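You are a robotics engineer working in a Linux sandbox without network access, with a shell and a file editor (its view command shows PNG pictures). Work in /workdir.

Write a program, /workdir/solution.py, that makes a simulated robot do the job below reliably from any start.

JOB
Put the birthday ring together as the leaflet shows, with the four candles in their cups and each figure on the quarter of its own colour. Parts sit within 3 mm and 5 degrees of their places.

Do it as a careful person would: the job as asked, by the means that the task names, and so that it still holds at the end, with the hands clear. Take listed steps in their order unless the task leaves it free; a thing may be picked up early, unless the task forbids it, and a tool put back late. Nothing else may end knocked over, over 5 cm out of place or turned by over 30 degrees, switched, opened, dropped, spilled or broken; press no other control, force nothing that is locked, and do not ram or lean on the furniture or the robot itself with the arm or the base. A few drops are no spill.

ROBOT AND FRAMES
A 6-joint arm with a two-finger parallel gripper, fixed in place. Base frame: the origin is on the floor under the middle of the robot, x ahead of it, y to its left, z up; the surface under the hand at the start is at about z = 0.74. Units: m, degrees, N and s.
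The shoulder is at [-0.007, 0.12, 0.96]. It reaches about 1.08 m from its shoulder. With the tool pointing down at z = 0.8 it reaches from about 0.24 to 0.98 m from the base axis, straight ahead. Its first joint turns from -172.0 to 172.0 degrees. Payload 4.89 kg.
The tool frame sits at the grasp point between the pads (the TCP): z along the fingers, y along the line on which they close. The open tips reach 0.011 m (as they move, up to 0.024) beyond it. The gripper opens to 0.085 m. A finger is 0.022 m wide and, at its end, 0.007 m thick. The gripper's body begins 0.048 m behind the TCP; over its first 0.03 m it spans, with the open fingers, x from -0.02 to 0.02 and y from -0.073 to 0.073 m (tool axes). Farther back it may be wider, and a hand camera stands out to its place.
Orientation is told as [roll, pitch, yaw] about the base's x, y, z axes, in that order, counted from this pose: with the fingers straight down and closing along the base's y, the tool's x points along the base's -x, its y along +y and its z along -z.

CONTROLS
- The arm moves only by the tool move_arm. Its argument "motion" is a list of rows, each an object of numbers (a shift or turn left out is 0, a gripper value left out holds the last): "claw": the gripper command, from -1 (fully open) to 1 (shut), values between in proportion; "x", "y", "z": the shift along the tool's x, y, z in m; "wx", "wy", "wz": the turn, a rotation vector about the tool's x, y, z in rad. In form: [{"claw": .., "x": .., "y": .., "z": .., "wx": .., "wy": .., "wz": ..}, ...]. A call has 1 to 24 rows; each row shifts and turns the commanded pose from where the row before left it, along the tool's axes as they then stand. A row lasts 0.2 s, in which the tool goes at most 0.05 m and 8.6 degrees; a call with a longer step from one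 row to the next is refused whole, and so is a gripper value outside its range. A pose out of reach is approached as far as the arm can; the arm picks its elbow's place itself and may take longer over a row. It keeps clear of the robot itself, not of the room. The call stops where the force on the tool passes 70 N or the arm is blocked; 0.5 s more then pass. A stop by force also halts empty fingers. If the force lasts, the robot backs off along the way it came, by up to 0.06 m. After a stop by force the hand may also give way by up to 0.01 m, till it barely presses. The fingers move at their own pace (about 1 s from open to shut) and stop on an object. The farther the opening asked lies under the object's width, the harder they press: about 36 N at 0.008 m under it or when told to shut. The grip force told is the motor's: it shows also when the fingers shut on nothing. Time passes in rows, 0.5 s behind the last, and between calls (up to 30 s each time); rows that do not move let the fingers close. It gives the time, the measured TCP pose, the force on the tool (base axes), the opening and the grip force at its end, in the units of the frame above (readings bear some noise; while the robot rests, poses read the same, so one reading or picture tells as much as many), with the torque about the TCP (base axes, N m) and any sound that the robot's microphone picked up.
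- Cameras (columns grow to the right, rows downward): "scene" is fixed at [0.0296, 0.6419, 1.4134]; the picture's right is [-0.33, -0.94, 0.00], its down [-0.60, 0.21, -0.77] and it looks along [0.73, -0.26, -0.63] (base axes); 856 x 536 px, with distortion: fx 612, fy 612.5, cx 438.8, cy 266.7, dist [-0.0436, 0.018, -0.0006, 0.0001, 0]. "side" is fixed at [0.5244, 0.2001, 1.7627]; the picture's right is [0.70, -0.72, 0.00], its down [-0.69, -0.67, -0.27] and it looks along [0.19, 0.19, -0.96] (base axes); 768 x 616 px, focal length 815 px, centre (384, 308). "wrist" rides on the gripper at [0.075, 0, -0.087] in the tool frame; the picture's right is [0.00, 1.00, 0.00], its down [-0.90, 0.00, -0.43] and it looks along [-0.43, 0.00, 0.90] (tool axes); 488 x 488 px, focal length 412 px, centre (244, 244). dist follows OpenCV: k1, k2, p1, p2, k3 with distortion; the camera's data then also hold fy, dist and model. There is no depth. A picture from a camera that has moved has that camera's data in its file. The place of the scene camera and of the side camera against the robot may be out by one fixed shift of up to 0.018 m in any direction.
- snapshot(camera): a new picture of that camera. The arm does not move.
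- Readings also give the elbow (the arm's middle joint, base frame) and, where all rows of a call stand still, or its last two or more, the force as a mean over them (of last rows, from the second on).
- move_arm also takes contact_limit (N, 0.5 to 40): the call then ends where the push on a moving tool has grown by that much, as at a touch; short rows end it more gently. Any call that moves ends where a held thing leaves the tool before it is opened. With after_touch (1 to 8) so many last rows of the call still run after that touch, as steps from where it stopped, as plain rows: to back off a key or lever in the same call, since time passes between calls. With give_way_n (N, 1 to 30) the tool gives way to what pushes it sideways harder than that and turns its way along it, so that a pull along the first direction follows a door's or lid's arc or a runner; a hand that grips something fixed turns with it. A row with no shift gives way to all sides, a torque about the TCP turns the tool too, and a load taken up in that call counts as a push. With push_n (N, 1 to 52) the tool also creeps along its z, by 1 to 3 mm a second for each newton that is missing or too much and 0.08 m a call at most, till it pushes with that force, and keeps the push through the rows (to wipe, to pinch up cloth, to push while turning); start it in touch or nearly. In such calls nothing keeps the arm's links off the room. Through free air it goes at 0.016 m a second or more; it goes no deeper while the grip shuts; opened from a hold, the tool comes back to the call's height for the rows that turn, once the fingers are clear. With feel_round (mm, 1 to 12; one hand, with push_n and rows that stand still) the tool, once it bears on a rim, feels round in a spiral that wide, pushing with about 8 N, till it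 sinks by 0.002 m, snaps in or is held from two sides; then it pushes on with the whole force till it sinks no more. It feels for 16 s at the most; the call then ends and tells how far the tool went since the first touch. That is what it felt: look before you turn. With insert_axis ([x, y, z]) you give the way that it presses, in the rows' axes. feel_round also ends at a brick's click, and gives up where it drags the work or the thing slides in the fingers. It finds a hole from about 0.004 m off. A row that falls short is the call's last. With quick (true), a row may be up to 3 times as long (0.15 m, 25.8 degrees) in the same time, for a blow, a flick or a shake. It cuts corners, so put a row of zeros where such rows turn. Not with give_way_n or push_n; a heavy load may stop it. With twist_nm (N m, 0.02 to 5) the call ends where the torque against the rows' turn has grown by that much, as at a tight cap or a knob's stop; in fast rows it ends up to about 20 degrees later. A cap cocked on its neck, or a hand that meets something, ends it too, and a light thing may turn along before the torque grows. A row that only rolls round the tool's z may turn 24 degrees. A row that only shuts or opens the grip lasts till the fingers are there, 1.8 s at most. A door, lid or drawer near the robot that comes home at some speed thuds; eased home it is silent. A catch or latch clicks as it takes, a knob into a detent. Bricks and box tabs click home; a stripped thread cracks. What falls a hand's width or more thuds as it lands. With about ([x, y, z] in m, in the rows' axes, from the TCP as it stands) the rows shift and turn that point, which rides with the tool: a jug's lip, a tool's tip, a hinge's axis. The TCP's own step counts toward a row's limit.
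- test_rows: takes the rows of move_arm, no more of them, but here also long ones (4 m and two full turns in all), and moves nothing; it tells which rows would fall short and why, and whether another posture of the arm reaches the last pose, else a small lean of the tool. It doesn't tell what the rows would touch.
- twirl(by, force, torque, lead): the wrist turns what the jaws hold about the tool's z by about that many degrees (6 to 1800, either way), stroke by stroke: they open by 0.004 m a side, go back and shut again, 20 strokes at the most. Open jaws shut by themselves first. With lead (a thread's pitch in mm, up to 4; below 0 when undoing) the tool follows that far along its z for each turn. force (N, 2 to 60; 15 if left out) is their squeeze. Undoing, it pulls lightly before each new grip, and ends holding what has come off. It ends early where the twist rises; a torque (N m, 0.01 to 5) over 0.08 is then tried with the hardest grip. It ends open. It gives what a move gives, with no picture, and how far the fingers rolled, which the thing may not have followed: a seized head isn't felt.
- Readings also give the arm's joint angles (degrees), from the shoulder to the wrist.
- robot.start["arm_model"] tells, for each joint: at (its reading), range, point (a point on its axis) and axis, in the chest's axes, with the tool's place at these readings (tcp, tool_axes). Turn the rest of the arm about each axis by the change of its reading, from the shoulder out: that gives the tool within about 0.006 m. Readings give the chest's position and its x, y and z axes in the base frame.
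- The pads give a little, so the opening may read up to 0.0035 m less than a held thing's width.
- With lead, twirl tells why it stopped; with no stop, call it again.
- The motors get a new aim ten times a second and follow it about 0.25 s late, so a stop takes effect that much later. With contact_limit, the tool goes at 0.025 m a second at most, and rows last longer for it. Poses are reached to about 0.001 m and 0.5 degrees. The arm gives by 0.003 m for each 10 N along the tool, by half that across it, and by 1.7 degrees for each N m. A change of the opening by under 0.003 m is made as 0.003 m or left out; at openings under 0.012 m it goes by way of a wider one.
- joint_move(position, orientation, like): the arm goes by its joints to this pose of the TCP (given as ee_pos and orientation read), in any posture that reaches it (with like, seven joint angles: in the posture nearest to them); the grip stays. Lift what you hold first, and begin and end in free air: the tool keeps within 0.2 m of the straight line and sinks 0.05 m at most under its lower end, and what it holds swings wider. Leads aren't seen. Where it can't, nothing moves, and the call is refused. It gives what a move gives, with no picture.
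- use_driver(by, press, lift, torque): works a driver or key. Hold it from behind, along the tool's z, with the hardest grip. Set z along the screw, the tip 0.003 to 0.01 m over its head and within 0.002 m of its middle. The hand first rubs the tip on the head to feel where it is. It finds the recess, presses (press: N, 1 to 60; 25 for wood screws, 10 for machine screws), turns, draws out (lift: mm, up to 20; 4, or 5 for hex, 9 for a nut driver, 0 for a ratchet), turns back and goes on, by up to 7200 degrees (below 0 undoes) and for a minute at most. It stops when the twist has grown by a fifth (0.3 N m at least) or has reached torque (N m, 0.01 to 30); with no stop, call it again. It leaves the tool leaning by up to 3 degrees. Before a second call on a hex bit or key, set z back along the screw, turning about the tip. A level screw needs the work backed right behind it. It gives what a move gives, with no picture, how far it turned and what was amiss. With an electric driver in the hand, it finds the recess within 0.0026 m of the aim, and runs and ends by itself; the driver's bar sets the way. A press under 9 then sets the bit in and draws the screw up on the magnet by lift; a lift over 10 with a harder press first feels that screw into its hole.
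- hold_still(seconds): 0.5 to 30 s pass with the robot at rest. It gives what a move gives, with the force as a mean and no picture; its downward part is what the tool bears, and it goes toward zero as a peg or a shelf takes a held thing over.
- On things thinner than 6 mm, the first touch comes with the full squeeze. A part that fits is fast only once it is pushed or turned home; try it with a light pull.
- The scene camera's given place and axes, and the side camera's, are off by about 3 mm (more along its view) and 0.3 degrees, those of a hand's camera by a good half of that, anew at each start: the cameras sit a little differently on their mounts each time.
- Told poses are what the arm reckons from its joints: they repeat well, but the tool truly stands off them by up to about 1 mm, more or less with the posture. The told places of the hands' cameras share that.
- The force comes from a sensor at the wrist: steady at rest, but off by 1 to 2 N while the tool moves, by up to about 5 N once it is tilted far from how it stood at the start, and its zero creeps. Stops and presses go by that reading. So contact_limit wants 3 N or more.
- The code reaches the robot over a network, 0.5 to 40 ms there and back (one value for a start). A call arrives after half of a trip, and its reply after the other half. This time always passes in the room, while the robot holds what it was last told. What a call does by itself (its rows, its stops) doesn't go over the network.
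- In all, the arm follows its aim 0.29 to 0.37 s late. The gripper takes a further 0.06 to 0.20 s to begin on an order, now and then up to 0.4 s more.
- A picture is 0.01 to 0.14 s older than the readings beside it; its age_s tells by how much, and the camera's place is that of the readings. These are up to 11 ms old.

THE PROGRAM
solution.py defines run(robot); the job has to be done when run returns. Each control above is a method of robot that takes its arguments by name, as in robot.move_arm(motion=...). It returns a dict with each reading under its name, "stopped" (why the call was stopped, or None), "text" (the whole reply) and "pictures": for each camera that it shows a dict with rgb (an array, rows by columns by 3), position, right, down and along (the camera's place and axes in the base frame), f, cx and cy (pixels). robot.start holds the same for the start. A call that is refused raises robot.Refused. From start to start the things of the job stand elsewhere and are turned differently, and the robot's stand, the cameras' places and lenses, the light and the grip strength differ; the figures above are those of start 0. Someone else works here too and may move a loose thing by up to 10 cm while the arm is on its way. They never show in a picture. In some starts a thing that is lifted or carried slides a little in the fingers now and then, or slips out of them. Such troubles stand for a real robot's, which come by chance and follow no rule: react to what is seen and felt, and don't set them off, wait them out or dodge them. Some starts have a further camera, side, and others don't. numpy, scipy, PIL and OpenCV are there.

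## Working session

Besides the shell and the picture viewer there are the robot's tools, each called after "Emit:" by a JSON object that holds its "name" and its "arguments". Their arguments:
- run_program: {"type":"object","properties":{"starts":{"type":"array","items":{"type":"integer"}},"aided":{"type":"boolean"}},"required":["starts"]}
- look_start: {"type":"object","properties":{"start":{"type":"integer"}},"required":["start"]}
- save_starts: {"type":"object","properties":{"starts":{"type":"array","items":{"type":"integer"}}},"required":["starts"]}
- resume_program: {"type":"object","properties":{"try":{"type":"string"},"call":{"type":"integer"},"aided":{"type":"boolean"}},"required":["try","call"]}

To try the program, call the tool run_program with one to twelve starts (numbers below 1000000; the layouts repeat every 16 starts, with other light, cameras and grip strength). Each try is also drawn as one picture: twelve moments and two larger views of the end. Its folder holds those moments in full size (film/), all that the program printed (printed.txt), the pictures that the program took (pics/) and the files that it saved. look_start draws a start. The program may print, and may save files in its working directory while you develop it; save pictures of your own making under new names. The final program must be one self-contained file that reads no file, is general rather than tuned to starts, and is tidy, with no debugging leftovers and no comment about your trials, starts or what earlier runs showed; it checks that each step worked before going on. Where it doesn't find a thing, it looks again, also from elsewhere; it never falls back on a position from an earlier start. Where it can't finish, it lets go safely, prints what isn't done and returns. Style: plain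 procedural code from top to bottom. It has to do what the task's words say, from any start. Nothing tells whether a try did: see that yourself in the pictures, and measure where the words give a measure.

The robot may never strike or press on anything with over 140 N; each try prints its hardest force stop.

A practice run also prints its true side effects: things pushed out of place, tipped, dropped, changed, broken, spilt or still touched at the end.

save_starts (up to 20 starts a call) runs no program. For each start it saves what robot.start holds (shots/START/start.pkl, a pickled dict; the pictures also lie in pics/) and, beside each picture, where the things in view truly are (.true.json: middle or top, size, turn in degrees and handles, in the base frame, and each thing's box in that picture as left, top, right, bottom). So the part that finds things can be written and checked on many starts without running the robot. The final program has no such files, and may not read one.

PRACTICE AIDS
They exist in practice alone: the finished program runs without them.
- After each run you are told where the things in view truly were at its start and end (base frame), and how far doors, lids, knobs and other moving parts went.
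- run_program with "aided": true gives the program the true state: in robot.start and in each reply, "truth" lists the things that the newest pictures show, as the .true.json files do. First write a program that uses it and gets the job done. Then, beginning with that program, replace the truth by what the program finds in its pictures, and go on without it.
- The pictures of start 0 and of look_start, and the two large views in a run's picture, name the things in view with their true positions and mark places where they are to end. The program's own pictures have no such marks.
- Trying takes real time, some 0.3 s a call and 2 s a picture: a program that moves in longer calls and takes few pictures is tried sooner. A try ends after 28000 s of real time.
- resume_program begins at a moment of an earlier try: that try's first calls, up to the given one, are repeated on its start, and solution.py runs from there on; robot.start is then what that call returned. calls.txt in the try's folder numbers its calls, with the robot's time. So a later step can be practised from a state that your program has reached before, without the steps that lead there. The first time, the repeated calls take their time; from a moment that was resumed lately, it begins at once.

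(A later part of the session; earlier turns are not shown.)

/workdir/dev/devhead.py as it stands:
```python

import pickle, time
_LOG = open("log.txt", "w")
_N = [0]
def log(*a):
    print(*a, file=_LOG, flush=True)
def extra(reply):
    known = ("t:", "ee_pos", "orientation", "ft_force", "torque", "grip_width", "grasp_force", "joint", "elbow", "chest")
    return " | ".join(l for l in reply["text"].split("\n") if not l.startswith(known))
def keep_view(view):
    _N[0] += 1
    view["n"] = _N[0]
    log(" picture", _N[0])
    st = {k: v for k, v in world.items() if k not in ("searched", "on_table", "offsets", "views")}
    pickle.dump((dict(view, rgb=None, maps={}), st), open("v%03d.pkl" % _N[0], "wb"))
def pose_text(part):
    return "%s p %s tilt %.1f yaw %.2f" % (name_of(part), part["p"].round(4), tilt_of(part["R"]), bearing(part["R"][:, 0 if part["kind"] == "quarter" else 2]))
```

```bash
cd /workdir; cat build.sh; wc -l src/*.py dev/*.py; cat src/a_head.py src/b_shapes.py
```

```text
#!/bin/bash
# build.sh [final]
cd /workdir
if [ "$1" = final ]; then cat src/*.py | grep -v '# DEV$' > solution.py
else cat src/*.py dev/devhead.py $1 > solution.py; fi
python3 -m py_compile solution.py && wc -l solution.py
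  122 src/a_head.py
  123 src/b_shapes.py
  221 src/c_vision.py
  312 src/d_find.py
  225 src/e_move.py
  173 src/f_plan.py
   48 dev/base.py
   17 dev/devhead.py
   32 dev/ex1.py
   17 dev/ex2.py
   38 dev/lab.py
   15 dev/mont.py
   16 dev/rect.py
   30 dev/shapefit.py
   14 dev/t1.py
   16 dev/t2.py
   22 dev/t3.py
   31 dev/t4.py
   12 dev/t5.py
   19 dev/t6.py
 1503 total
"""Puts the birthday ring together: four quarters, four cups, four figures, four candles.

Every part is found and measured with the hand camera by fitting its known outline to the
edges in the pictures. A part is measured again in the fingers before it is set in, it is
set in by feel, and its seat is checked in a new picture afterwards.
"""
import math

import cv2
import numpy as np
from scipy import ndimage
from scipy.spatial.transform import Rotation

MM = 0.001
UP = np.array([0.0, 0.0, 1.0])

# The hand: tool axes with the fingers straight down, and the hand camera in the tool frame.
TOOL_DOWN = np.diag([-1.0, 1.0, -1.0])
CAMERA_AT = np.array([0.075, 0.0, -0.087])
CAMERA_ALONG = np.array([-0.4303, 0.0, 0.9027])
FULL_OPENING = 0.085

# A quarter, in its own frame: origin in the middle of the ring, at the underside.
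RING_INNER, RING_MIDDLE, RING_OUTER, RING_HEIGHT = 0.065, 0.090, 0.115, 0.022
CUP_HOLE_ANGLE, FIGURE_HOLE_ANGLE = 67.5, 112.5
CUP_HOLE_RADIUS, FIGURE_HOLE_RADIUS = 0.0092, 0.00545
TAIL = (6.85, 10.8, 12.95, 0.22)
SOCKET = (7.87, 11.6, 13.35, 0.22)
BOARD_HEIGHT, BOARD_HALF = 0.019, 0.127
LEAFLET_HALF, LEAFLET_SLOPE, LEAFLET_HEIGHT = 0.212, 1.8, 0.27
RING_ORDER = ("red", "yellow", "green", "blue")

# Turned parts: (radius, height) in mm from foot to top; height 0 is where the part is seated.
FIGURE_PEG = [(0, -14), (4.0, -14), (5.0, -13), (5.0, 0)]
PROFILES = {
    "cup": [(0, -14), (7.6, -14), (8.5, -13), (8.5, 0), (15.9, 0), (16.5, 1.6), (8.4, 1.5), (8.4, 11.8), (0, 11.8)],
    "egg": FIGURE_PEG + [(11.3, 0), (10.7, 2.1), (14.2, 8.2), (16.1, 17), (15.1, 26.1), (11.4, 33.9), (6.2, 40.3),
                         (0, 41)],
    "beehive": FIGURE_PEG + [(15.8, 0), (16.3, 4.1), (14.5, 6), (16.6, 9.6), (14, 13), (15.6, 17.4), (12, 20),
                             (13.7, 24.3), (9.6, 27), (10, 32), (4.4, 36.5), (0, 37)],
    "spruce": FIGURE_PEG + [(12, 0), (11.5, 5), (18.1, 10), (10.7, 24.3), (14.6, 27.3), (7, 40.6), (10.1, 42.9),
                            (0, 60.8)],
    "toadstool": FIGURE_PEG + [(12.2, 0), (8.4, 24.5), (18.9, 24.5), (17.8, 31.5), (12.3, 38.8), (5.3, 42), (0, 42.5)],
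    "candle": [(0, -15), (5.6, -15), (6.4, -14), (6.3, 76), (3.3, 83), (0, 85)],
}
COLOUR_OF = {"cup": "yellow", "egg": "blue", "beehive": "yellow", "spruce": "green", "toadstool": "red",
             "candle": "cream"}
FIGURE_OF = {"red": "toadstool", "yellow": "beehive", "green": "spruce", "blue": "egg"}

# Colours: hue and its spread, then where saturation and brightness begin to count and count fully.
COLOURS = {
    "red": (359, 9, (0.22, 0.36), (0.06, 0.12)),
    "yellow": (46, 13, (0.34, 0.48), (0.08, 0.16)),
    "green": (128, 18, (0.18, 0.30), (0.04, 0.09)),
    "blue": (217, 14, (0.28, 0.42), (0.06, 0.12)),
    "cream": (56, 10, (0.09, 0.17), (0.25, 0.40)),
    "mat": (175, 15, (0.12, 0.22), (0.06, 0.12)),
    "white": (0, 180, (0.16, 0.09), (0.50, 0.65)),
}
MAT_TINT = np.array([0.63, 1.0, 0.965])


# ---------------------------------------------------------------- small geometry

def unit(v):
    return v / np.maximum(np.linalg.norm(v, axis=-1, keepdims=True), 1e-12)


def turn(vector):
    """Rotation matrix of a rotation vector in radians."""
    return cv2.Rodrigues(np.asarray(vector, float))[0]


def turn_vector(matrix):
    return Rotation.from_matrix(matrix).as_rotvec()


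def about_z(degrees):
    return turn(UP * math.radians(degrees))


def heading(degrees):
    return np.array([math.cos(math.radians(degrees)), math.sin(math.radians(degrees)), 0.0])


def bearing(v):
    return math.degrees(math.atan2(v[1], v[0]))


def wrapped(degrees):
    return (degrees + 180.0) % 360.0 - 180.0


def swing(a, b):
    """The shortest rotation that takes direction a to direction b."""
    axis = np.cross(a, b)
    size = np.linalg.norm(axis)
    if size < 1e-9:
        return np.eye(3) if a @ b > 0 else turn(math.pi * unit(np.cross(a, [0.8, 0.6, 0.1])))
    return turn(axis / size * math.atan2(size, a @ b))


def tilt_of(matrix):
    return math.degrees(math.acos(np.clip(matrix[2, 2], -1, 1)))


def level_distance(a, b):
    return math.hypot(a[0] - b[0], a[1] - b[1])


def ramp(x, zero, one):
    return np.clip((x - zero) / (one - zero), 0.0, 1.0)


def box_corners(xs, ys, zs):
    return np.array([(x, y, z) for x in xs for y in ys for z in zs])


def tip_reach(opening):
    """How far the finger tips stand beyond the TCP at this opening."""
    return math.sqrt(0.057 ** 2 - (min(opening, FULL_OPENING) / 2 - 0.005) ** 2) - 0.0325


# ---------------------------------------------------------------- shapes of the parts

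def quarter_outline():
    """Corners of a quarter, counter-clockwise: outer arc, tail, inner arc, socket."""
    def joint(angle, sizes, outward):
        neck, end, length, gap = (s * MM for s in sizes)
        radial, onward = heading(angle), heading(angle + 90)
        face = gap if outward > 0 else -gap
        points = [(-neck, face), (-end, length), (end, length), (neck, face)][::outward]
        return [radial * (RING_MIDDLE + r) + onward * t for r, t in points]

    def arc(radius):
        first, last = 45 + math.degrees(SOCKET[3] * MM / radius), 135 - math.degrees(TAIL[3] * MM / radius)
        return [radius * heading(a) for a in np.linspace(first, last, 31)]

    return np.array(arc(RING_OUTER) + joint(135, TAIL, -1) + arc(RING_INNER)[::-1] + joint(45, SOCKET, 1))


def quarter_shape():
    corners = quarter_outline()
    points, tangents = [], []
    for a, b in zip(corners, np.roll(corners, -1, axis=0)):
        length = np.linalg.norm(b - a)
        margin = 1.2 * MM / length if length > 0.007 else 0.0
        count = max(1, round(length / (1.6 * MM)))
        for share in margin + (1 - 2 * margin) * (np.arange(count) + 0.5) / count:
            points.append(a + share * (b - a))
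            tangents.append(unit(b - a))
    rims, rim_tangents = [], []
    for angle, radius in ((CUP_HOLE_ANGLE, CUP_HOLE_RADIUS), (FIGURE_HOLE_ANGLE, FIGURE_HOLE_RADIUS)):
        for a in np.linspace(0, 360, round(radius * 4000), endpoint=False):
            rims.append(RING_MIDDLE * heading(angle) + radius * heading(a) + RING_HEIGHT * UP)
            rim_tangents.append(heading(a - 90))
    inside = np.array([r * heading(a) for r in (0.069, 0.079, 0.090, 0.101, 0.111) for a in np.linspace(47, 133, 21)])
    holes = RING_MIDDLE * np.array([heading(CUP_HOLE_ANGLE), heading(FIGURE_HOLE_ANGLE), heading(49)])
    inside = inside[np.linalg.norm(inside[:, None] - holes, axis=2).min(axis=1) > 0.0125]
    skin = np.vstack([np.array(points)[::2] + z * UP for z in (0, RING_HEIGHT / 2, RING_HEIGHT)]
                     + [inside + RING_HEIGHT * UP])
    return dict(corners=corners, points=np.array(points), tangents=np.array(tangents), rims=np.array(rims),
                rim_tangents=np.array(rim_tangents), inside=inside + RING_HEIGHT * UP, skin=skin,
                middle=RING_MIDDLE * heading(90) + RING_HEIGHT / 2 * UP)


def turned_shape(kind):
    profile = np.array(PROFILES[kind], float) * MM
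    steps = np.diff(profile, axis=0)
    normals = unit(np.stack([steps[:, 1], -steps[:, 0]], axis=1))
    circles, lines, skin = [], [], []
    for i in range(1, len(profile) - 1):
        radius, height = profile[i]
        if normals[i - 1, 0] * normals[i, 1] > normals[i - 1, 1] * normals[i, 0]:
            for a in np.linspace(0, 2 * math.pi, max(4, round(radius * 6000)), endpoint=False):
                circles.append((radius, height, a, *normals[i - 1], *normals[i]))
    for start, step, normal in zip(profile, steps, normals):
        count = max(1, round(np.linalg.norm(step) / (1.05 * MM)))
        for k in range(count):
            radius, height = start + step * (k + 0.5) / count
            lines.append((radius, height, *normal))
            if k % 4 == 0:
                skin += [radius * heading(a) + height * UP for a in range(0, 360, 30)]
    hoops = np.array([[r * heading(a) + z * UP for a in range(0, 360, 12)] for r, z in profile])
    return dict(profile=profile, circles=np.array(circles), lines=np.array(lines), hoops=hoops,
                skin=np.array(skin), middle=UP * (profile[0, 1] + profile[-1, 1]) / 2)


SHAPES = {kind: turned_shape(kind) for kind in PROFILES}
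SHAPES["quarter"] = quarter_shape()


def new_part(kind, colour, p, R):
    """A part at place p with axes R."""
    return dict(kind=kind, colour=colour, p=np.array(p, float), R=np.array(R, float))


def name_of(part):
    return part["colour"] + " quarter" if part["kind"] == "quarter" else part["kind"]


def to_base(part, points):
    return points @ part["R"].T + part["p"]


def middle_of(part):
    return to_base(part, SHAPES[part["kind"]]["middle"])


def quarter_contour(eye):
    """Edges of a quarter as seen from eye: points, tangents and whether each borders on the background."""
    shape = SHAPES["quarter"]
    points, tangents = shape["points"], shape["tangents"]
    facing = np.sum(np.cross(tangents, UP) * unit(eye - points), axis=1)
    top, foot = facing < 0.0, facing > 0.03
    return (np.vstack([points[top] + RING_HEIGHT * UP, points[foot], shape["rims"]]),
            np.vstack([tangents[top], tangents[foot], shape["rim_tangents"]]),
            np.repeat(["outline", "foot", "hole"], [top.sum(), foot.sum(), len(shape["rims"])]))


def turned_contour(kind, eye):
    """The same for a turned part: arcs of its circles, and the lines where its sides turn away."""
    radius, height, angle, ra, za, rb, zb = SHAPES[kind]["circles"].T
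    radial = np.stack([np.cos(angle), np.sin(angle), 0 * angle], axis=1)
    out, rise = radial @ eye - radius, eye[2] - height
    below, above = ra * out + za * rise > 0, rb * out + zb * rise > 0
    edge = below != above
    points = [(radial * radius[:, None] + height[:, None] * UP)[edge]]
    tangents = [(np.cross(UP, radial) * np.where(above, 1, -1)[:, None])[edge]]
    radius, height, nr, nz = SHAPES[kind]["lines"].T
    cosine = (nr * radius + nz * (height - eye[2])) / (nr * math.hypot(eye[0], eye[1]) + 1e-12)
    side = np.abs(cosine) < 0.98
    for sign in (1, -1):
        angle = math.atan2(eye[1], eye[0]) + sign * np.arccos(cosine[side])
        radial = np.stack([np.cos(angle), np.sin(angle), 0 * angle], axis=1)
        points.append(radial * radius[side, None] + height[side, None] * UP)
        tangents.append(sign * (nr[side, None] * UP - nz[side, None] * radial))
    points, tangents = np.vstack(points), np.vstack(tangents)
    sorts = np.full(len(points), "outline")
    if kind == "toadstool":
        sorts[points[:, 2] < 0.024] = "pale"
    if kind != "candle" and kind != "cup":
        sorts[points[:, 2] < -0.0001] = "peg"
    return points, tangents, sorts
```

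```bash
cd /workdir; cat src/c_vision.py src/d_find.py
```

```text
# ---------------------------------------------------------------- pictures

# What is known about the room and the robot; filled in as the job goes on.
world = {}


def make_view(picture, opening):
    """A picture of the hand camera, with the camera's told place and the opening of the fingers."""
    axes = Rotation.from_matrix(np.array([picture["right"], picture["down"], picture["along"]], float)).as_matrix()
    return dict(rgb=np.asarray(picture["rgb"]), told_at=np.array(picture["position"], float), told_axes=axes,
                f=float(picture["f"]), centre=np.array([picture["cx"], picture["cy"]], float) - 0.5,
                opening=opening, maps={})


def camera_of(view):
    """The camera's place and axes, corrected for how it sits on its mount."""
    mount = world["mount"]
    return view["told_at"] + mount[:3] @ view["told_axes"], turn(-mount[3:]) @ view["told_axes"]


def tool_of(view):
    """The tool's pose when the picture was taken."""
    along = unit(CAMERA_ALONG)
    R = view["told_axes"].T @ np.array([[0.0, 1.0, 0.0], np.cross(along, [0.0, 1.0, 0.0]), along])
    return view["told_at"] - R @ CAMERA_AT, R


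def project(view, points):
    eye, axes = camera_of(view)
    local = (points - eye) @ axes.T
    return view["centre"] + view["f"] * local[..., :2] / np.maximum(local[..., 2:], 0.005)


def sample(image, pixels, outside=0.0):
    """Values of an image at pixel positions of any shape."""
    flat = np.clip(pixels, -1e4, 1e4).reshape(-1, pixels.shape[-2], 2).astype(np.float32)
    values = cv2.remap(image, flat, None, cv2.INTER_LINEAR, borderMode=cv2.BORDER_CONSTANT, borderValue=outside)
    return values.reshape(pixels.shape[:-1] + image.shape[2:])


def balanced(view):
    if "rgb" not in view["maps"]:
        view["maps"]["rgb"] = cv2.GaussianBlur(view["rgb"].astype(np.float32), (0, 0), 0.6) * world["gains"]
    return view["maps"]["rgb"]


def colour_map(view, colour):
    """For each pixel, how much it looks like this colour, from 0 to 1."""
    maps = view["maps"]
    if "hsv" not in maps:
        maps["hsv"] = cv2.split(cv2.cvtColor(balanced(view) / 255, cv2.COLOR_RGB2HSV))
    if colour not in maps:
        hue, saturation, value = maps["hsv"]
        middle, spread, strength, brightness = COLOURS[colour]
        likeness = ramp(np.abs(wrapped(hue - middle)), spread + 8, spread)
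        maps[colour] = (likeness * ramp(saturation, *strength) * ramp(value, *brightness)).astype(np.float32)
        if colour == "cream":
            maps[colour] *= ramp(saturation, 0.56, 0.46)
    return maps[colour]


def fill_hull(mask, pixels):
    hull = cv2.convexHull(np.clip(pixels * 8, -3e4, 3e4).astype(np.int32))
    cv2.fillConvexPoly(mask, hull, 1, shift=3)


def finger_mask(view):
    """The pixels that the gripper covers."""
    if "fingers" not in view["maps"]:
        p, R = tool_of(view)
        half, tip = view["opening"] / 2, tip_reach(view["opening"])
        mask = np.zeros(view["rgb"].shape[:2], np.uint8)
        for side in (1, -1):
            pad = box_corners((-0.0115, 0.0115), (side * half, side * (half + 0.008)), (tip + 0.001, tip - 0.04))
            back = box_corners((-0.009, 0.009), (side * half, side * (half + 0.017)), (tip - 0.02,))
            link = box_corners((-0.014, 0.019), (side * half, side * (half + 0.032)), (tip - 0.041,))
            knuckle = box_corners((-0.02, 0.02), (side * 0.004, side * 0.075), (-0.05,))
            fill_hull(mask, project(view, np.vstack([pad, back]) @ R.T + p))
            fill_hull(mask, project(view, np.vstack([back, link]) @ R.T + p))
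            fill_hull(mask, project(view, np.vstack([link, knuckle]) @ R.T + p))
        view["maps"]["fingers"] = cv2.dilate(mask, np.ones((5, 5), np.uint8))
    return view["maps"]["fingers"]


def part_mask(view, part, lowest=-1.0):
    """The pixels that a part covers; of a turned part, only what is above the height lowest on it."""
    mask = np.zeros(view["rgb"].shape[:2], np.uint8)
    shape = SHAPES[part["kind"]]
    if part["kind"] == "quarter":
        for z in np.linspace(0, RING_HEIGHT, 8):
            pixels = project(view, to_base(part, shape["corners"] + z * UP))
            cv2.fillPoly(mask, [np.clip(pixels * 8, -3e4, 3e4).astype(np.int32)], 1, shift=3)
    else:
        hoops = shape["hoops"].copy()
        hoops[..., 2] = np.maximum(hoops[..., 2], lowest)
        pixels = project(view, to_base(part, hoops))
        for i in range(len(pixels) - 1):
            fill_hull(mask, pixels[i:i + 2].reshape(-1, 2))
    return mask


def sunk_below(part):
    """Up to which height on it a turned part is hidden in its hole."""
    return 0.0 if part.get("sunk") else -1.0


def visible_contour(view, part, others):
    """The edges of a part that this view should show: points, pixels, outward normals and sorts."""
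    eye = camera_of(view)[0]
    local_eye = (eye - part["p"]) @ part["R"]
    if part["kind"] == "quarter":
        points, tangents, sorts = quarter_contour(local_eye)
        keep = np.ones(len(points), bool)
    else:
        points, tangents, sorts = turned_contour(part["kind"], local_eye)
        keep = points[:, 2] >= sunk_below(part) - 1e-6
    base = to_base(part, points)
    pixels = project(view, base)
    along = unit(project(view, to_base(part, points + 1e-4 * tangents)) - pixels)
    normals = np.stack([-along[:, 1], along[:, 0]], axis=1)
    keep &= np.all((pixels > 6) & (pixels < np.array(view["rgb"].shape[1::-1]) - 7), axis=1)
    if not keep.any():
        return base[keep], pixels[keep], normals[keep], sorts[keep]
    own = part_mask(view, part, sunk_below(part))
    keep &= (sample(own, pixels + 2.2 * normals) == 0) | (sorts == "hole")
    keep &= sample(finger_mask(view), pixels) == 0
    for other in others:
        reach = 0.11 if other["kind"] == "quarter" else 0.06
        offset = middle_of(other) - eye
        if np.linalg.norm(np.cross(unit(base - eye), offset), axis=1).min() > reach:
            continue
        covered = sample(cv2.dilate(part_mask(view, other, sunk_below(other)), np.ones((5, 5), np.uint8)), pixels) > 0
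        if other["kind"] == "quarter":
            keep &= ~(covered & ((base - other["p"]) @ other["R"][:, 2] < RING_HEIGHT - 0.003))
        else:
            skin = to_base(other, SHAPES[other["kind"]]["skin"][::5])
            nearest = np.argmax(unit(base - eye) @ unit(skin - eye).T, axis=1)
            keep &= ~(covered & (np.linalg.norm(skin[nearest] - eye, axis=1) < np.linalg.norm(base - eye, axis=1) + 0.012))
    return base[keep], pixels[keep], normals[keep], sorts[keep]


def find_edges(view, colour, pixels, normals, sorts, span):
    """Along each normal, the offset in pixels of the likeliest edge of the part, and the trust in it."""
    steps = np.arange(-span - 4, span + 4.1, 0.5)
    lines = pixels[:, None] + steps[None, :, None] * normals[:, None]
    sideways = normals[:, None, ::-1] * [1, -1]
    rgb = sum(sample(balanced(view), lines + k * sideways) for k in (-1, 0, 1)) / 3
    like = sample(colour_map(view, colour), lines)
    if colour == "cream":
        like = np.maximum(like, 0.8 * ramp(rgb[..., :2].min(axis=2), 215, 240))
    pale = (sorts == "pale") | (sorts == "peg")
    if pale.any():
        red, green = rgb[pale, :, 0], rgb[pale, :, 1]
        like[pale] = ramp(red / (green + 1), 0.85, 0.95) * ramp(red, 50, 80)
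    slope = np.linalg.norm(rgb[:, 9:-7] - rgb[:, 7:-9], axis=2)
    before = np.linalg.norm(rgb[:, 8:-8] - rgb[:, 6:-10], axis=2)
    after = np.linalg.norm(rgb[:, 10:-6] - rgb[:, 8:-8], axis=2)
    within = (like[:, 2:-14] + like[:, 4:-12]) / 2
    beyond = (like[:, 12:-4] + like[:, 14:-2]) / 2
    light = rgb.sum(axis=2)
    darker = ramp(light[:, 13:-3] / (light[:, 3:-13] + 1), 0.85, 0.55)
    fitting = np.where((sorts == "hole")[:, None], within * darker, within * (1 - 0.75 * beyond))
    score = fitting * slope / (slope + 12) * ((slope >= before) & (slope > after))
    best = np.argmax(score * np.exp(-0.6 * (steps[8:-8] / span) ** 2), axis=1)
    at = (np.arange(len(best)), best)
    shift = 0.25 * (before[at] - after[at]) / np.minimum(before[at] - 2 * slope[at] + after[at], -1e-6)
    trust = ramp(score[at], 0.06, 0.45) * np.where(sorts == "foot", 0.4, 1.0)
    return steps[8:-8][best] + np.clip(shift, -0.25, 0.25), trust


def edge_rows(view, part, others, span):
    """One equation for each edge point: how its pixel moves with the point, the miss, and the trust."""
    points, pixels, normals, sorts = visible_contour(view, part, others)
    if len(points) == 0:
        return points, points, np.zeros(0), np.zeros(0)
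    miss, trust = find_edges(view, part["colour"], pixels, normals, sorts, span)
    eye, axes = camera_of(view)
    depth = (points - eye) @ axes[2]
    slant = np.sum(normals * (pixels - view["centre"]), axis=1)
    return points, (view["f"] * normals @ axes[:2] - slant[:, None] * axes[2]) / depth[:, None], miss, trust


def fit_part(part, views, freedom, others=(), spans=(8, 5, 3, 2), frame=None, mount_freedom=None):
    """Moves the part till its outline lies on the edges in the views; returns the share that does.

    freedom is how far it may shift (mm) and turn (degrees) along and about the axes of frame.
    With mount_freedom, the camera's seat on its mount is found at the same time.
    """
    frame = np.eye(3) if frame is None else frame
    limits = np.concatenate([freedom, mount_freedom if mount_freedom is not None else np.zeros(6)])
    stiffness = np.diag(1 / (np.maximum(limits, 1e-3) * np.tile([MM] * 3 + [math.radians(1)] * 3, 2)) ** 2)
    total = np.concatenate([np.zeros(6), world["mount"] if mount_freedom is not None else np.zeros(6)])
    share = 0.0
    for span in spans:
        pivot, rows, misses, trusts = middle_of(part), [], [], []
        for view in views:
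            points, pull, miss, trust = edge_rows(view, part, others, span)
            eye, axes = camera_of(view)
            rows.append(np.hstack([pull @ frame, np.cross(points - pivot, pull) @ frame,
                                   -pull @ axes.T, -np.cross(points - eye, pull) @ axes.T]))
            misses.append(miss)
            trusts.append(trust)
        rows, miss, trust = np.vstack(rows), np.concatenate(misses), np.concatenate(trusts)
        part["seen"] = len(miss)
        if len(miss) < 12:
            return 0.0
        step = np.zeros(12)
        for scale in (0.6 * span, 0.35 * span, 0.25 * span, 0.2 * span):
            weight = 0.3 * trust / (1 + ((miss - rows @ step) / scale) ** 2) ** 2
            normal = rows.T * weight @ rows + stiffness
            step = np.linalg.solve(normal, rows.T * weight @ miss - stiffness @ total)
        total += step
        spin = turn(frame @ step[3:6])
        part["p"] = pivot + spin @ (part["p"] - pivot) + frame @ step[:3]
        part["R"] = spin @ part["R"]
        if mount_freedom is not None:
            world["mount"] = total[6:].copy()
        share = float(np.mean((np.abs(miss - rows @ step) < 1.2) & (trust > 0.1)))
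    return share


# ---------------------------------------------------------------- the table from above

CELL, CELLS = 0.003, 440


def cell_of(points):
    """Column and row on the map of the table."""
    return (np.asarray(points)[..., :2] - world["map_corner"]) / CELL


def place_of(cell, height=0.0):
    return np.append(world["map_corner"] + np.asarray(cell, float) * CELL, world["table"] + height)


def from_above(view, image, height):
    """An image of the view laid onto the level plane at this height over the table."""
    eye, axes = camera_of(view)
    lens = np.array([[view["f"], 0, view["centre"][0]], [0, view["f"], view["centre"][1]], [0, 0, 1]])
    plane = lens @ axes @ np.stack([[CELL, 0, 0], [0, CELL, 0], place_of((0, 0), height) - eye], axis=1)
    warped = cv2.warpPerspective(image, plane, (CELLS, CELLS), flags=cv2.INTER_LINEAR | cv2.WARP_INVERSE_MAP)
    steps = np.arange(CELLS, dtype=np.float32)
    return warped * (plane[2, 0] * steps + (plane[2, 1] * steps + plane[2, 2])[:, None] > 0.02)


def colour_level(views, colour, height, hidden=None):
    """How much each cell at this height looks like the colour over all views, and how many views show it."""
    total, count = np.zeros((2, CELLS, CELLS), np.float32)
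    for i, view in enumerate(views):
        shown = 1.0 - finger_mask(view).astype(np.float32)
        if hidden is not None:
            shown *= 1 - hidden[i]
        total += from_above(view, colour_map(view, colour) * shown, height)
        count += from_above(view, shown, height)
    return total / np.maximum(count, 0.7), count


def disc(radius):
    size = 2 * round(radius / CELL) + 1
    return cv2.getStructuringElement(cv2.MORPH_ELLIPSE, (size, size))


def largest_patch(mask):
    labels, count = ndimage.label(mask)
    return labels == 1 + np.argmax(np.bincount(labels.ravel(), minlength=2)[1:])


def hull_of(mask):
    hull = np.zeros(mask.shape, np.uint8)
    if mask.any():
        cv2.fillConvexPoly(hull, cv2.convexHull(cv2.findNonZero(mask.astype(np.uint8))), 1)
    return hull > 0


def balance_colours(views):
    """Takes the camera's colour cast out, by the cutting mat."""
    rgb = np.concatenate([view["rgb"][::4, ::4].reshape(-1, 3) for view in views]).astype(np.float32)
    hue, saturation, value = cv2.cvtColor(rgb[None] / 255, cv2.COLOR_RGB2HSV)[0].T
    mat = rgb[(hue > 110) & (hue < 210) & (saturation > 0.12) & (value > 0.15)]
    if len(mat) > 1000:
        world["gains"] = (MAT_TINT / np.median(mat / mat[:, 1:2], axis=0)).astype(np.float32)
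    for view in views:
        view["maps"].clear()


def rectangle(x0, x1, y0, y1):
    return np.array([(x0, y0, 0), (x1, y0, 0), (x1, y1, 0), (x0, y1, 0)], float)


def best_match(evidence, layers, angles):
    """Where and how turned a pattern fits the evidence best: score, cell and angle.

    The pattern is painted from layers of (polygon, value); its positive and its negative area count alike.
    """
    half = int(max(np.linalg.norm(polygon, axis=1).max() for polygon, _ in layers) / CELL) + 2
    left, top, width, height = cv2.boundingRect((evidence > 0.2).astype(np.uint8))
    best = (-1.0, (0, 0), 0.0)
    if width == 0:
        return best
    padded = cv2.copyMakeBorder(evidence.astype(np.float32), half, half, half, half, cv2.BORDER_CONSTANT)
    window = padded[top:top + height + 2 * half, left:left + width + 2 * half]
    for angle in angles:
        pattern = np.zeros((2 * half + 1, 2 * half + 1), np.float32)
        for polygon, value in layers:
            corners = (polygon @ about_z(angle).T)[:, :2] / CELL + half
            cv2.fillPoly(pattern, [np.round(corners * 8).astype(np.int32)], float(value), shift=3)
        pattern /= np.where(pattern > 0, np.sum(pattern > 0), np.sum(pattern < 0)).astype(np.float32)
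        _, score, _, cell = cv2.minMaxLoc(cv2.matchTemplate(window, pattern, cv2.TM_CCORR))
        if score > best[0]:
            best = (score, (cell[0] + left, cell[1] + top), angle)
    return best


def ground_height(points, margin=0.0):
    """Height of the table, the boards and the leaflet under points, their edges grown by margin."""
    height = np.zeros(points.shape[:-1])
    for centre, axes in world["boards"]:
        on_board = np.abs((points - centre) @ axes[:, :2]).max(axis=-1) < BOARD_HALF + margin
        height = np.where(on_board, BOARD_HEIGHT, height)
    if world["leaflet"] is not None:
        local = (points - world["leaflet"][0]) @ world["leaflet"][1]
        rise = np.clip((local[..., 1] + margin) * LEAFLET_SLOPE, 0, LEAFLET_HEIGHT)
        height = np.maximum(height, rise * (np.abs(local[..., 0]) < LEAFLET_HALF + margin))
    return world["table"] + height


def map_table(views):
    """Finds the mat, the two boards and the leaflet."""
    mat, count = colour_level(views, "mat", 0.0)
    table = hull_of(largest_patch(cv2.morphologyEx((mat > 0.6).astype(np.uint8), cv2.MORPH_OPEN, disc(0.015))))
    white = colour_level(views, "white", 0.0)[0] - mat
    raised, raised_count = colour_level(views, "mat", BOARD_HEIGHT)
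    wood = (1 - 2 * raised) * np.minimum(raised_count, 1) * table
    layers = [(rectangle(-s, s, -s, s), value) for s, value in
              ((BOARD_HALF + 0.028, -1), (BOARD_HALF + 0.006, 0), (BOARD_HALF - 0.004, 1), (0.08, 0))]
    places = np.dstack([*(np.mgrid[:CELLS, :CELLS][::-1] * CELL + world["map_corner"][:, None, None]), mat * 0])
    world.update(boards=[], leaflet=None)
    for _ in range(2):
        score, cell, angle = best_match(wood, layers, np.arange(0, 90, 1.5))
        if score > 1.0:
            world["boards"].append((place_of(cell), about_z(angle)))
            wood[ground_height(places) > world["table"]] = 0
    white[ground_height(places, 0.02) > world["table"]] = 0
    layers = [(rectangle(-LEAFLET_HALF - 0.04, LEAFLET_HALF + 0.04, -0.018, 0.02), -1),
              (rectangle(-LEAFLET_HALF - 0.006, LEAFLET_HALF + 0.006, -0.003, 0.03), 0),
              (rectangle(-LEAFLET_HALF + 0.004, LEAFLET_HALF - 0.004, 0.003, 0.05), 1)]
    facing = bearing(place_of((CELLS / 2, CELLS / 2))) - 90
    score, cell, angle = best_match(white * cv2.dilate(table.astype(np.uint8), disc(0.03)), layers,
                                    facing + np.arange(-75, 76, 1.5))
    if score > 0.6:
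        world["leaflet"] = (place_of(cell), about_z(angle))
    world["searched"] = table & (ground_height(places) < world["table"] + 1.1 * BOARD_HEIGHT)
    world["on_table"] = ndimage.distance_transform_edt(table) * CELL


def leaflet_mask(view):
    mask = np.zeros(view["rgb"].shape[:2], np.uint8)
    if world["leaflet"] is not None:
        rises = np.linspace(0, LEAFLET_HEIGHT, 12)
        sheet = np.array([(x, z / LEAFLET_SLOPE, z) for x in np.linspace(-1, 1, 12) * LEAFLET_HALF for z in rises])
        sheet = sheet @ world["leaflet"][1].T + world["leaflet"][0]
        eye, axes = camera_of(view)
        sheet = sheet[(sheet - eye) @ axes[2] > 0.05]
        if len(sheet) > 2:
            fill_hull(mask, project(view, sheet))
    return mask


# ---------------------------------------------------------------- finding the parts

def shows(view, part):
    """Whether the part's middle lies in the picture."""
    pixel = project(view, middle_of(part))
    return bool(np.all((pixel > 10) & (pixel < np.array(view["rgb"].shape[1::-1]) - 10)))


def nearest_views(views, part, count=4):
    """The views that show the part best."""
    def worth(view):
        covered = sample(finger_mask(view), project(view, to_base(part, SHAPES[part["kind"]]["skin"][::7])), 1.0)
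        return (1 - covered.mean()) / np.linalg.norm(middle_of(part) - view["told_at"])
    return sorted((view for view in views if shows(view, part)), key=worth, reverse=True)[:count]


def find_quarter(views, colour, others):
    shape = SHAPES["quarter"]
    middle = shape["middle"] * [1, 1, 0]
    outline = shape["corners"] - middle
    around = np.array([r * heading(a) for r, way in ((RING_OUTER + 0.018, 1), (RING_INNER - 0.018, -1))
                       for a in np.linspace(30, 152, 20)[::way]]) - middle
    layers = [(around, -1), (outline, 1)]
    hidden = [leaflet_mask(view) for view in views]
    best, best_share = None, 0.45
    for height in (0.0, BOARD_HEIGHT):
        level, count = colour_level(views, colour, height + RING_HEIGHT, hidden)
        score, cell, angle = best_match(level * world["searched"], layers, np.arange(0, 360, 4))
        if score < 0.4:
            continue
        part = new_part("quarter", colour, place_of(cell, height) - about_z(angle) @ middle, about_z(angle))
        near = nearest_views(views, part)
        share = fit_part(part, near, [8, 8, 4, 0, 0, 6], others, spans=(8, 6, 4, 3, 2)) if near else 0.0
        if near and share < 0.7:
            tilted = dict(part)
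            tilted_share = fit_part(tilted, near, [8, 8, 8, 8, 8, 6], others, spans=(12, 10, 8, 6, 4, 3, 2))
            if tilted_share > share + 0.1:
                part, share = tilted, tilted_share
        if share > best_share:
            best, best_share = part, share
            part["share"] = share
    return best


def resting_poses(kind):
    """The ways a turned part can lie on a level top: its tilt, and how high its seat point then is."""
    profile = SHAPES[kind]["profile"]
    hull = cv2.convexHull((profile / MM).astype(np.float32))[:, 0] * MM
    poses = []
    for a, b in zip(hull, np.roll(hull, -1, axis=0)):
        down = unit(np.array([b[1] - a[1], a[0] - b[0]]))
        if np.linalg.norm(b - a) > 0.007 and down[0] > -0.5 and down[1] > -0.95:
            poses.append((math.degrees(math.atan2(down[0], -down[1])), float(down @ a)))
    return poses


def body_likeness(part, views):
    """How much the pictures show the part's colour where it is supposed to be."""
    skin = SHAPES[part["kind"]]["skin"]
    if part["kind"] not in ("cup", "candle") or part.get("sunk"):
        skin = skin[skin[:, 2] >= (0.024 if part["kind"] == "toadstool" else 0.0)]
    points = to_base(part, skin[::2] * [0.8, 0.8, 1.0])
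    total = count = 0.0
    for view in views:
        pixels = project(view, points)
        shown = 1 - sample(finger_mask(view), pixels, 1.0).astype(np.float32)
        total += np.sum(sample(colour_map(view, part["colour"]), pixels) * shown)
        count += shown.sum()
    return total / max(count, 1.0)


def guesses_at(kind, spot, views):
    """The likeliest poses of a part of this kind whose body was seen at spot: upright first, then lying."""
    ground = float(ground_height(spot))
    foot = -SHAPES[kind]["profile"][0, 1]
    seat = np.array([spot[0], spot[1], max(ground, world["table"] + foot)])
    shifts = box_corners(np.arange(-0.016, 0.017, 0.004), np.arange(-0.016, 0.017, 0.004), (0,))
    upright = [dict(new_part(kind, COLOUR_OF[kind], seat + shift, np.eye(3)), sunk=ground > world["table"])
               for shift in shifts]
    yield max(upright, key=lambda part: body_likeness(part, views) - 2 * level_distance(part["p"], seat))
    body = UP * {"cup": 0.0, "toadstool": 0.031}.get(kind, SHAPES[kind]["middle"][2] + 0.003)
    lying = []
    for tilt, height in resting_poses(kind):
        for angle in range(0, 360, 15):
            R = about_z(angle) @ turn([0, math.radians(tilt), 0])
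            for slide in ((-0.03, -0.015, 0, 0.015, 0.03) if kind == "candle" else (0,)):
                p = spot - R @ (body + slide * UP)
                lying.append(new_part(kind, COLOUR_OF[kind], [p[0], p[1], ground + height], R))
    scores = np.array([body_likeness(part, views) for part in lying])
    for _ in range(4):
        best = int(np.argmax(scores))
        if scores[best] < 0.45:
            return
        scores[[part["R"][:, 2] @ lying[best]["R"][:, 2] > 0.85 for part in lying]] = 0
        yield lying[best]


def identify(kinds, spot, views, others):
    """The part, of one of these kinds, that best explains a patch of colour at spot; or None."""
    near = nearest_views(views, new_part("cup", "yellow", spot, np.eye(3)))
    best, best_share = None, 0.0
    guesses = [guesses_at(kind, spot, near) for kind in kinds]
    while near and guesses:
        for source in list(guesses):
            part = next(source, None)
            if part is None:
                guesses.remove(source)
                continue
            freedom = [8, 8, 1.5, 0, 0, 0] if part.get("sunk") else [8, 8, 6, 10, 10, 10]
            share = fit_part(part, near, freedom, others, spans=(10, 7, 5, 3, 2))
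            share *= ramp(body_likeness(part, near), 0.2, 0.55)
            if share > best_share + (0.08 if best is not None and best.get("sunk") and not part.get("sunk") else 0):
                best, best_share = part, share
        if best is not None and best.get("sunk") and best_share > 0.62:
            break
    if best_share < 0.42 or best["seen"] < 40:
        return None
    best["share"] = best_share
    return best


def overlapping(part, others):
    """Whether a turned part would stand in the same space as one of the others."""
    axis = to_base(part, np.linspace(*SHAPES[part["kind"]]["profile"][[0, -1], 1], 9)[:, None] * UP)
    for other in others:
        if other["kind"] != "quarter":
            theirs = to_base(other, np.linspace(*SHAPES[other["kind"]]["profile"][[0, -1], 1], 9)[:, None] * UP)
            if np.linalg.norm(axis[:, None] - theirs, axis=2).min() < 0.011:
                return True
    return False


def find_small_parts(views, wanted, known):
    """Looks for the wanted kinds of turned parts, among what the known parts do not explain."""
    found = []
    wanted = list(wanted)
    for colour in ("red", "yellow", "green", "blue", "cream"):
        heights = (0.035, 0.055, 0.075, 0.09) if colour == "cream" else (0.024, 0.034, 0.046)
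        searches = [heights, (0.021,), (0.01,), (0.03,)] if colour == "yellow" else [heights, (0.01,), (0.03,)]
        for heights in searches:
            if not any(COLOUR_OF[kind] == colour for kind in wanted):
                break
            hidden = []
            for view in views:
                mask = leaflet_mask(view)
                for part in known + found:
                    if part["colour"] == colour:
                        mask = mask | part_mask(view, part, sunk_below(part))
                hidden.append(cv2.dilate(mask, np.ones((5, 5), np.uint8)))
            levels = [colour_level(views, colour, height, hidden) for height in heights]
            evidence = np.mean([level * ramp(count, -1, 2) for level, count in levels], axis=0) * world["searched"]
            evidence = cv2.GaussianBlur(evidence, (0, 0), 1.2 if colour == "cream" else 2.2)
            for _ in range(7):
                kinds = sorted({kind for kind in wanted if COLOUR_OF[kind] == colour})
                _, peak, _, cell = cv2.minMaxLoc(evidence)
                if peak < 0.3 or not kinds:
                    break
                cv2.circle(evidence, cell, round(0.022 / CELL), 0, -1)
                part = identify(kinds, place_of(cell, np.mean(heights)), views, known + found)
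                if part is not None and not overlapping(part, known + found):
                    found.append(part)
                    wanted.remove(part["kind"])
    return found
```

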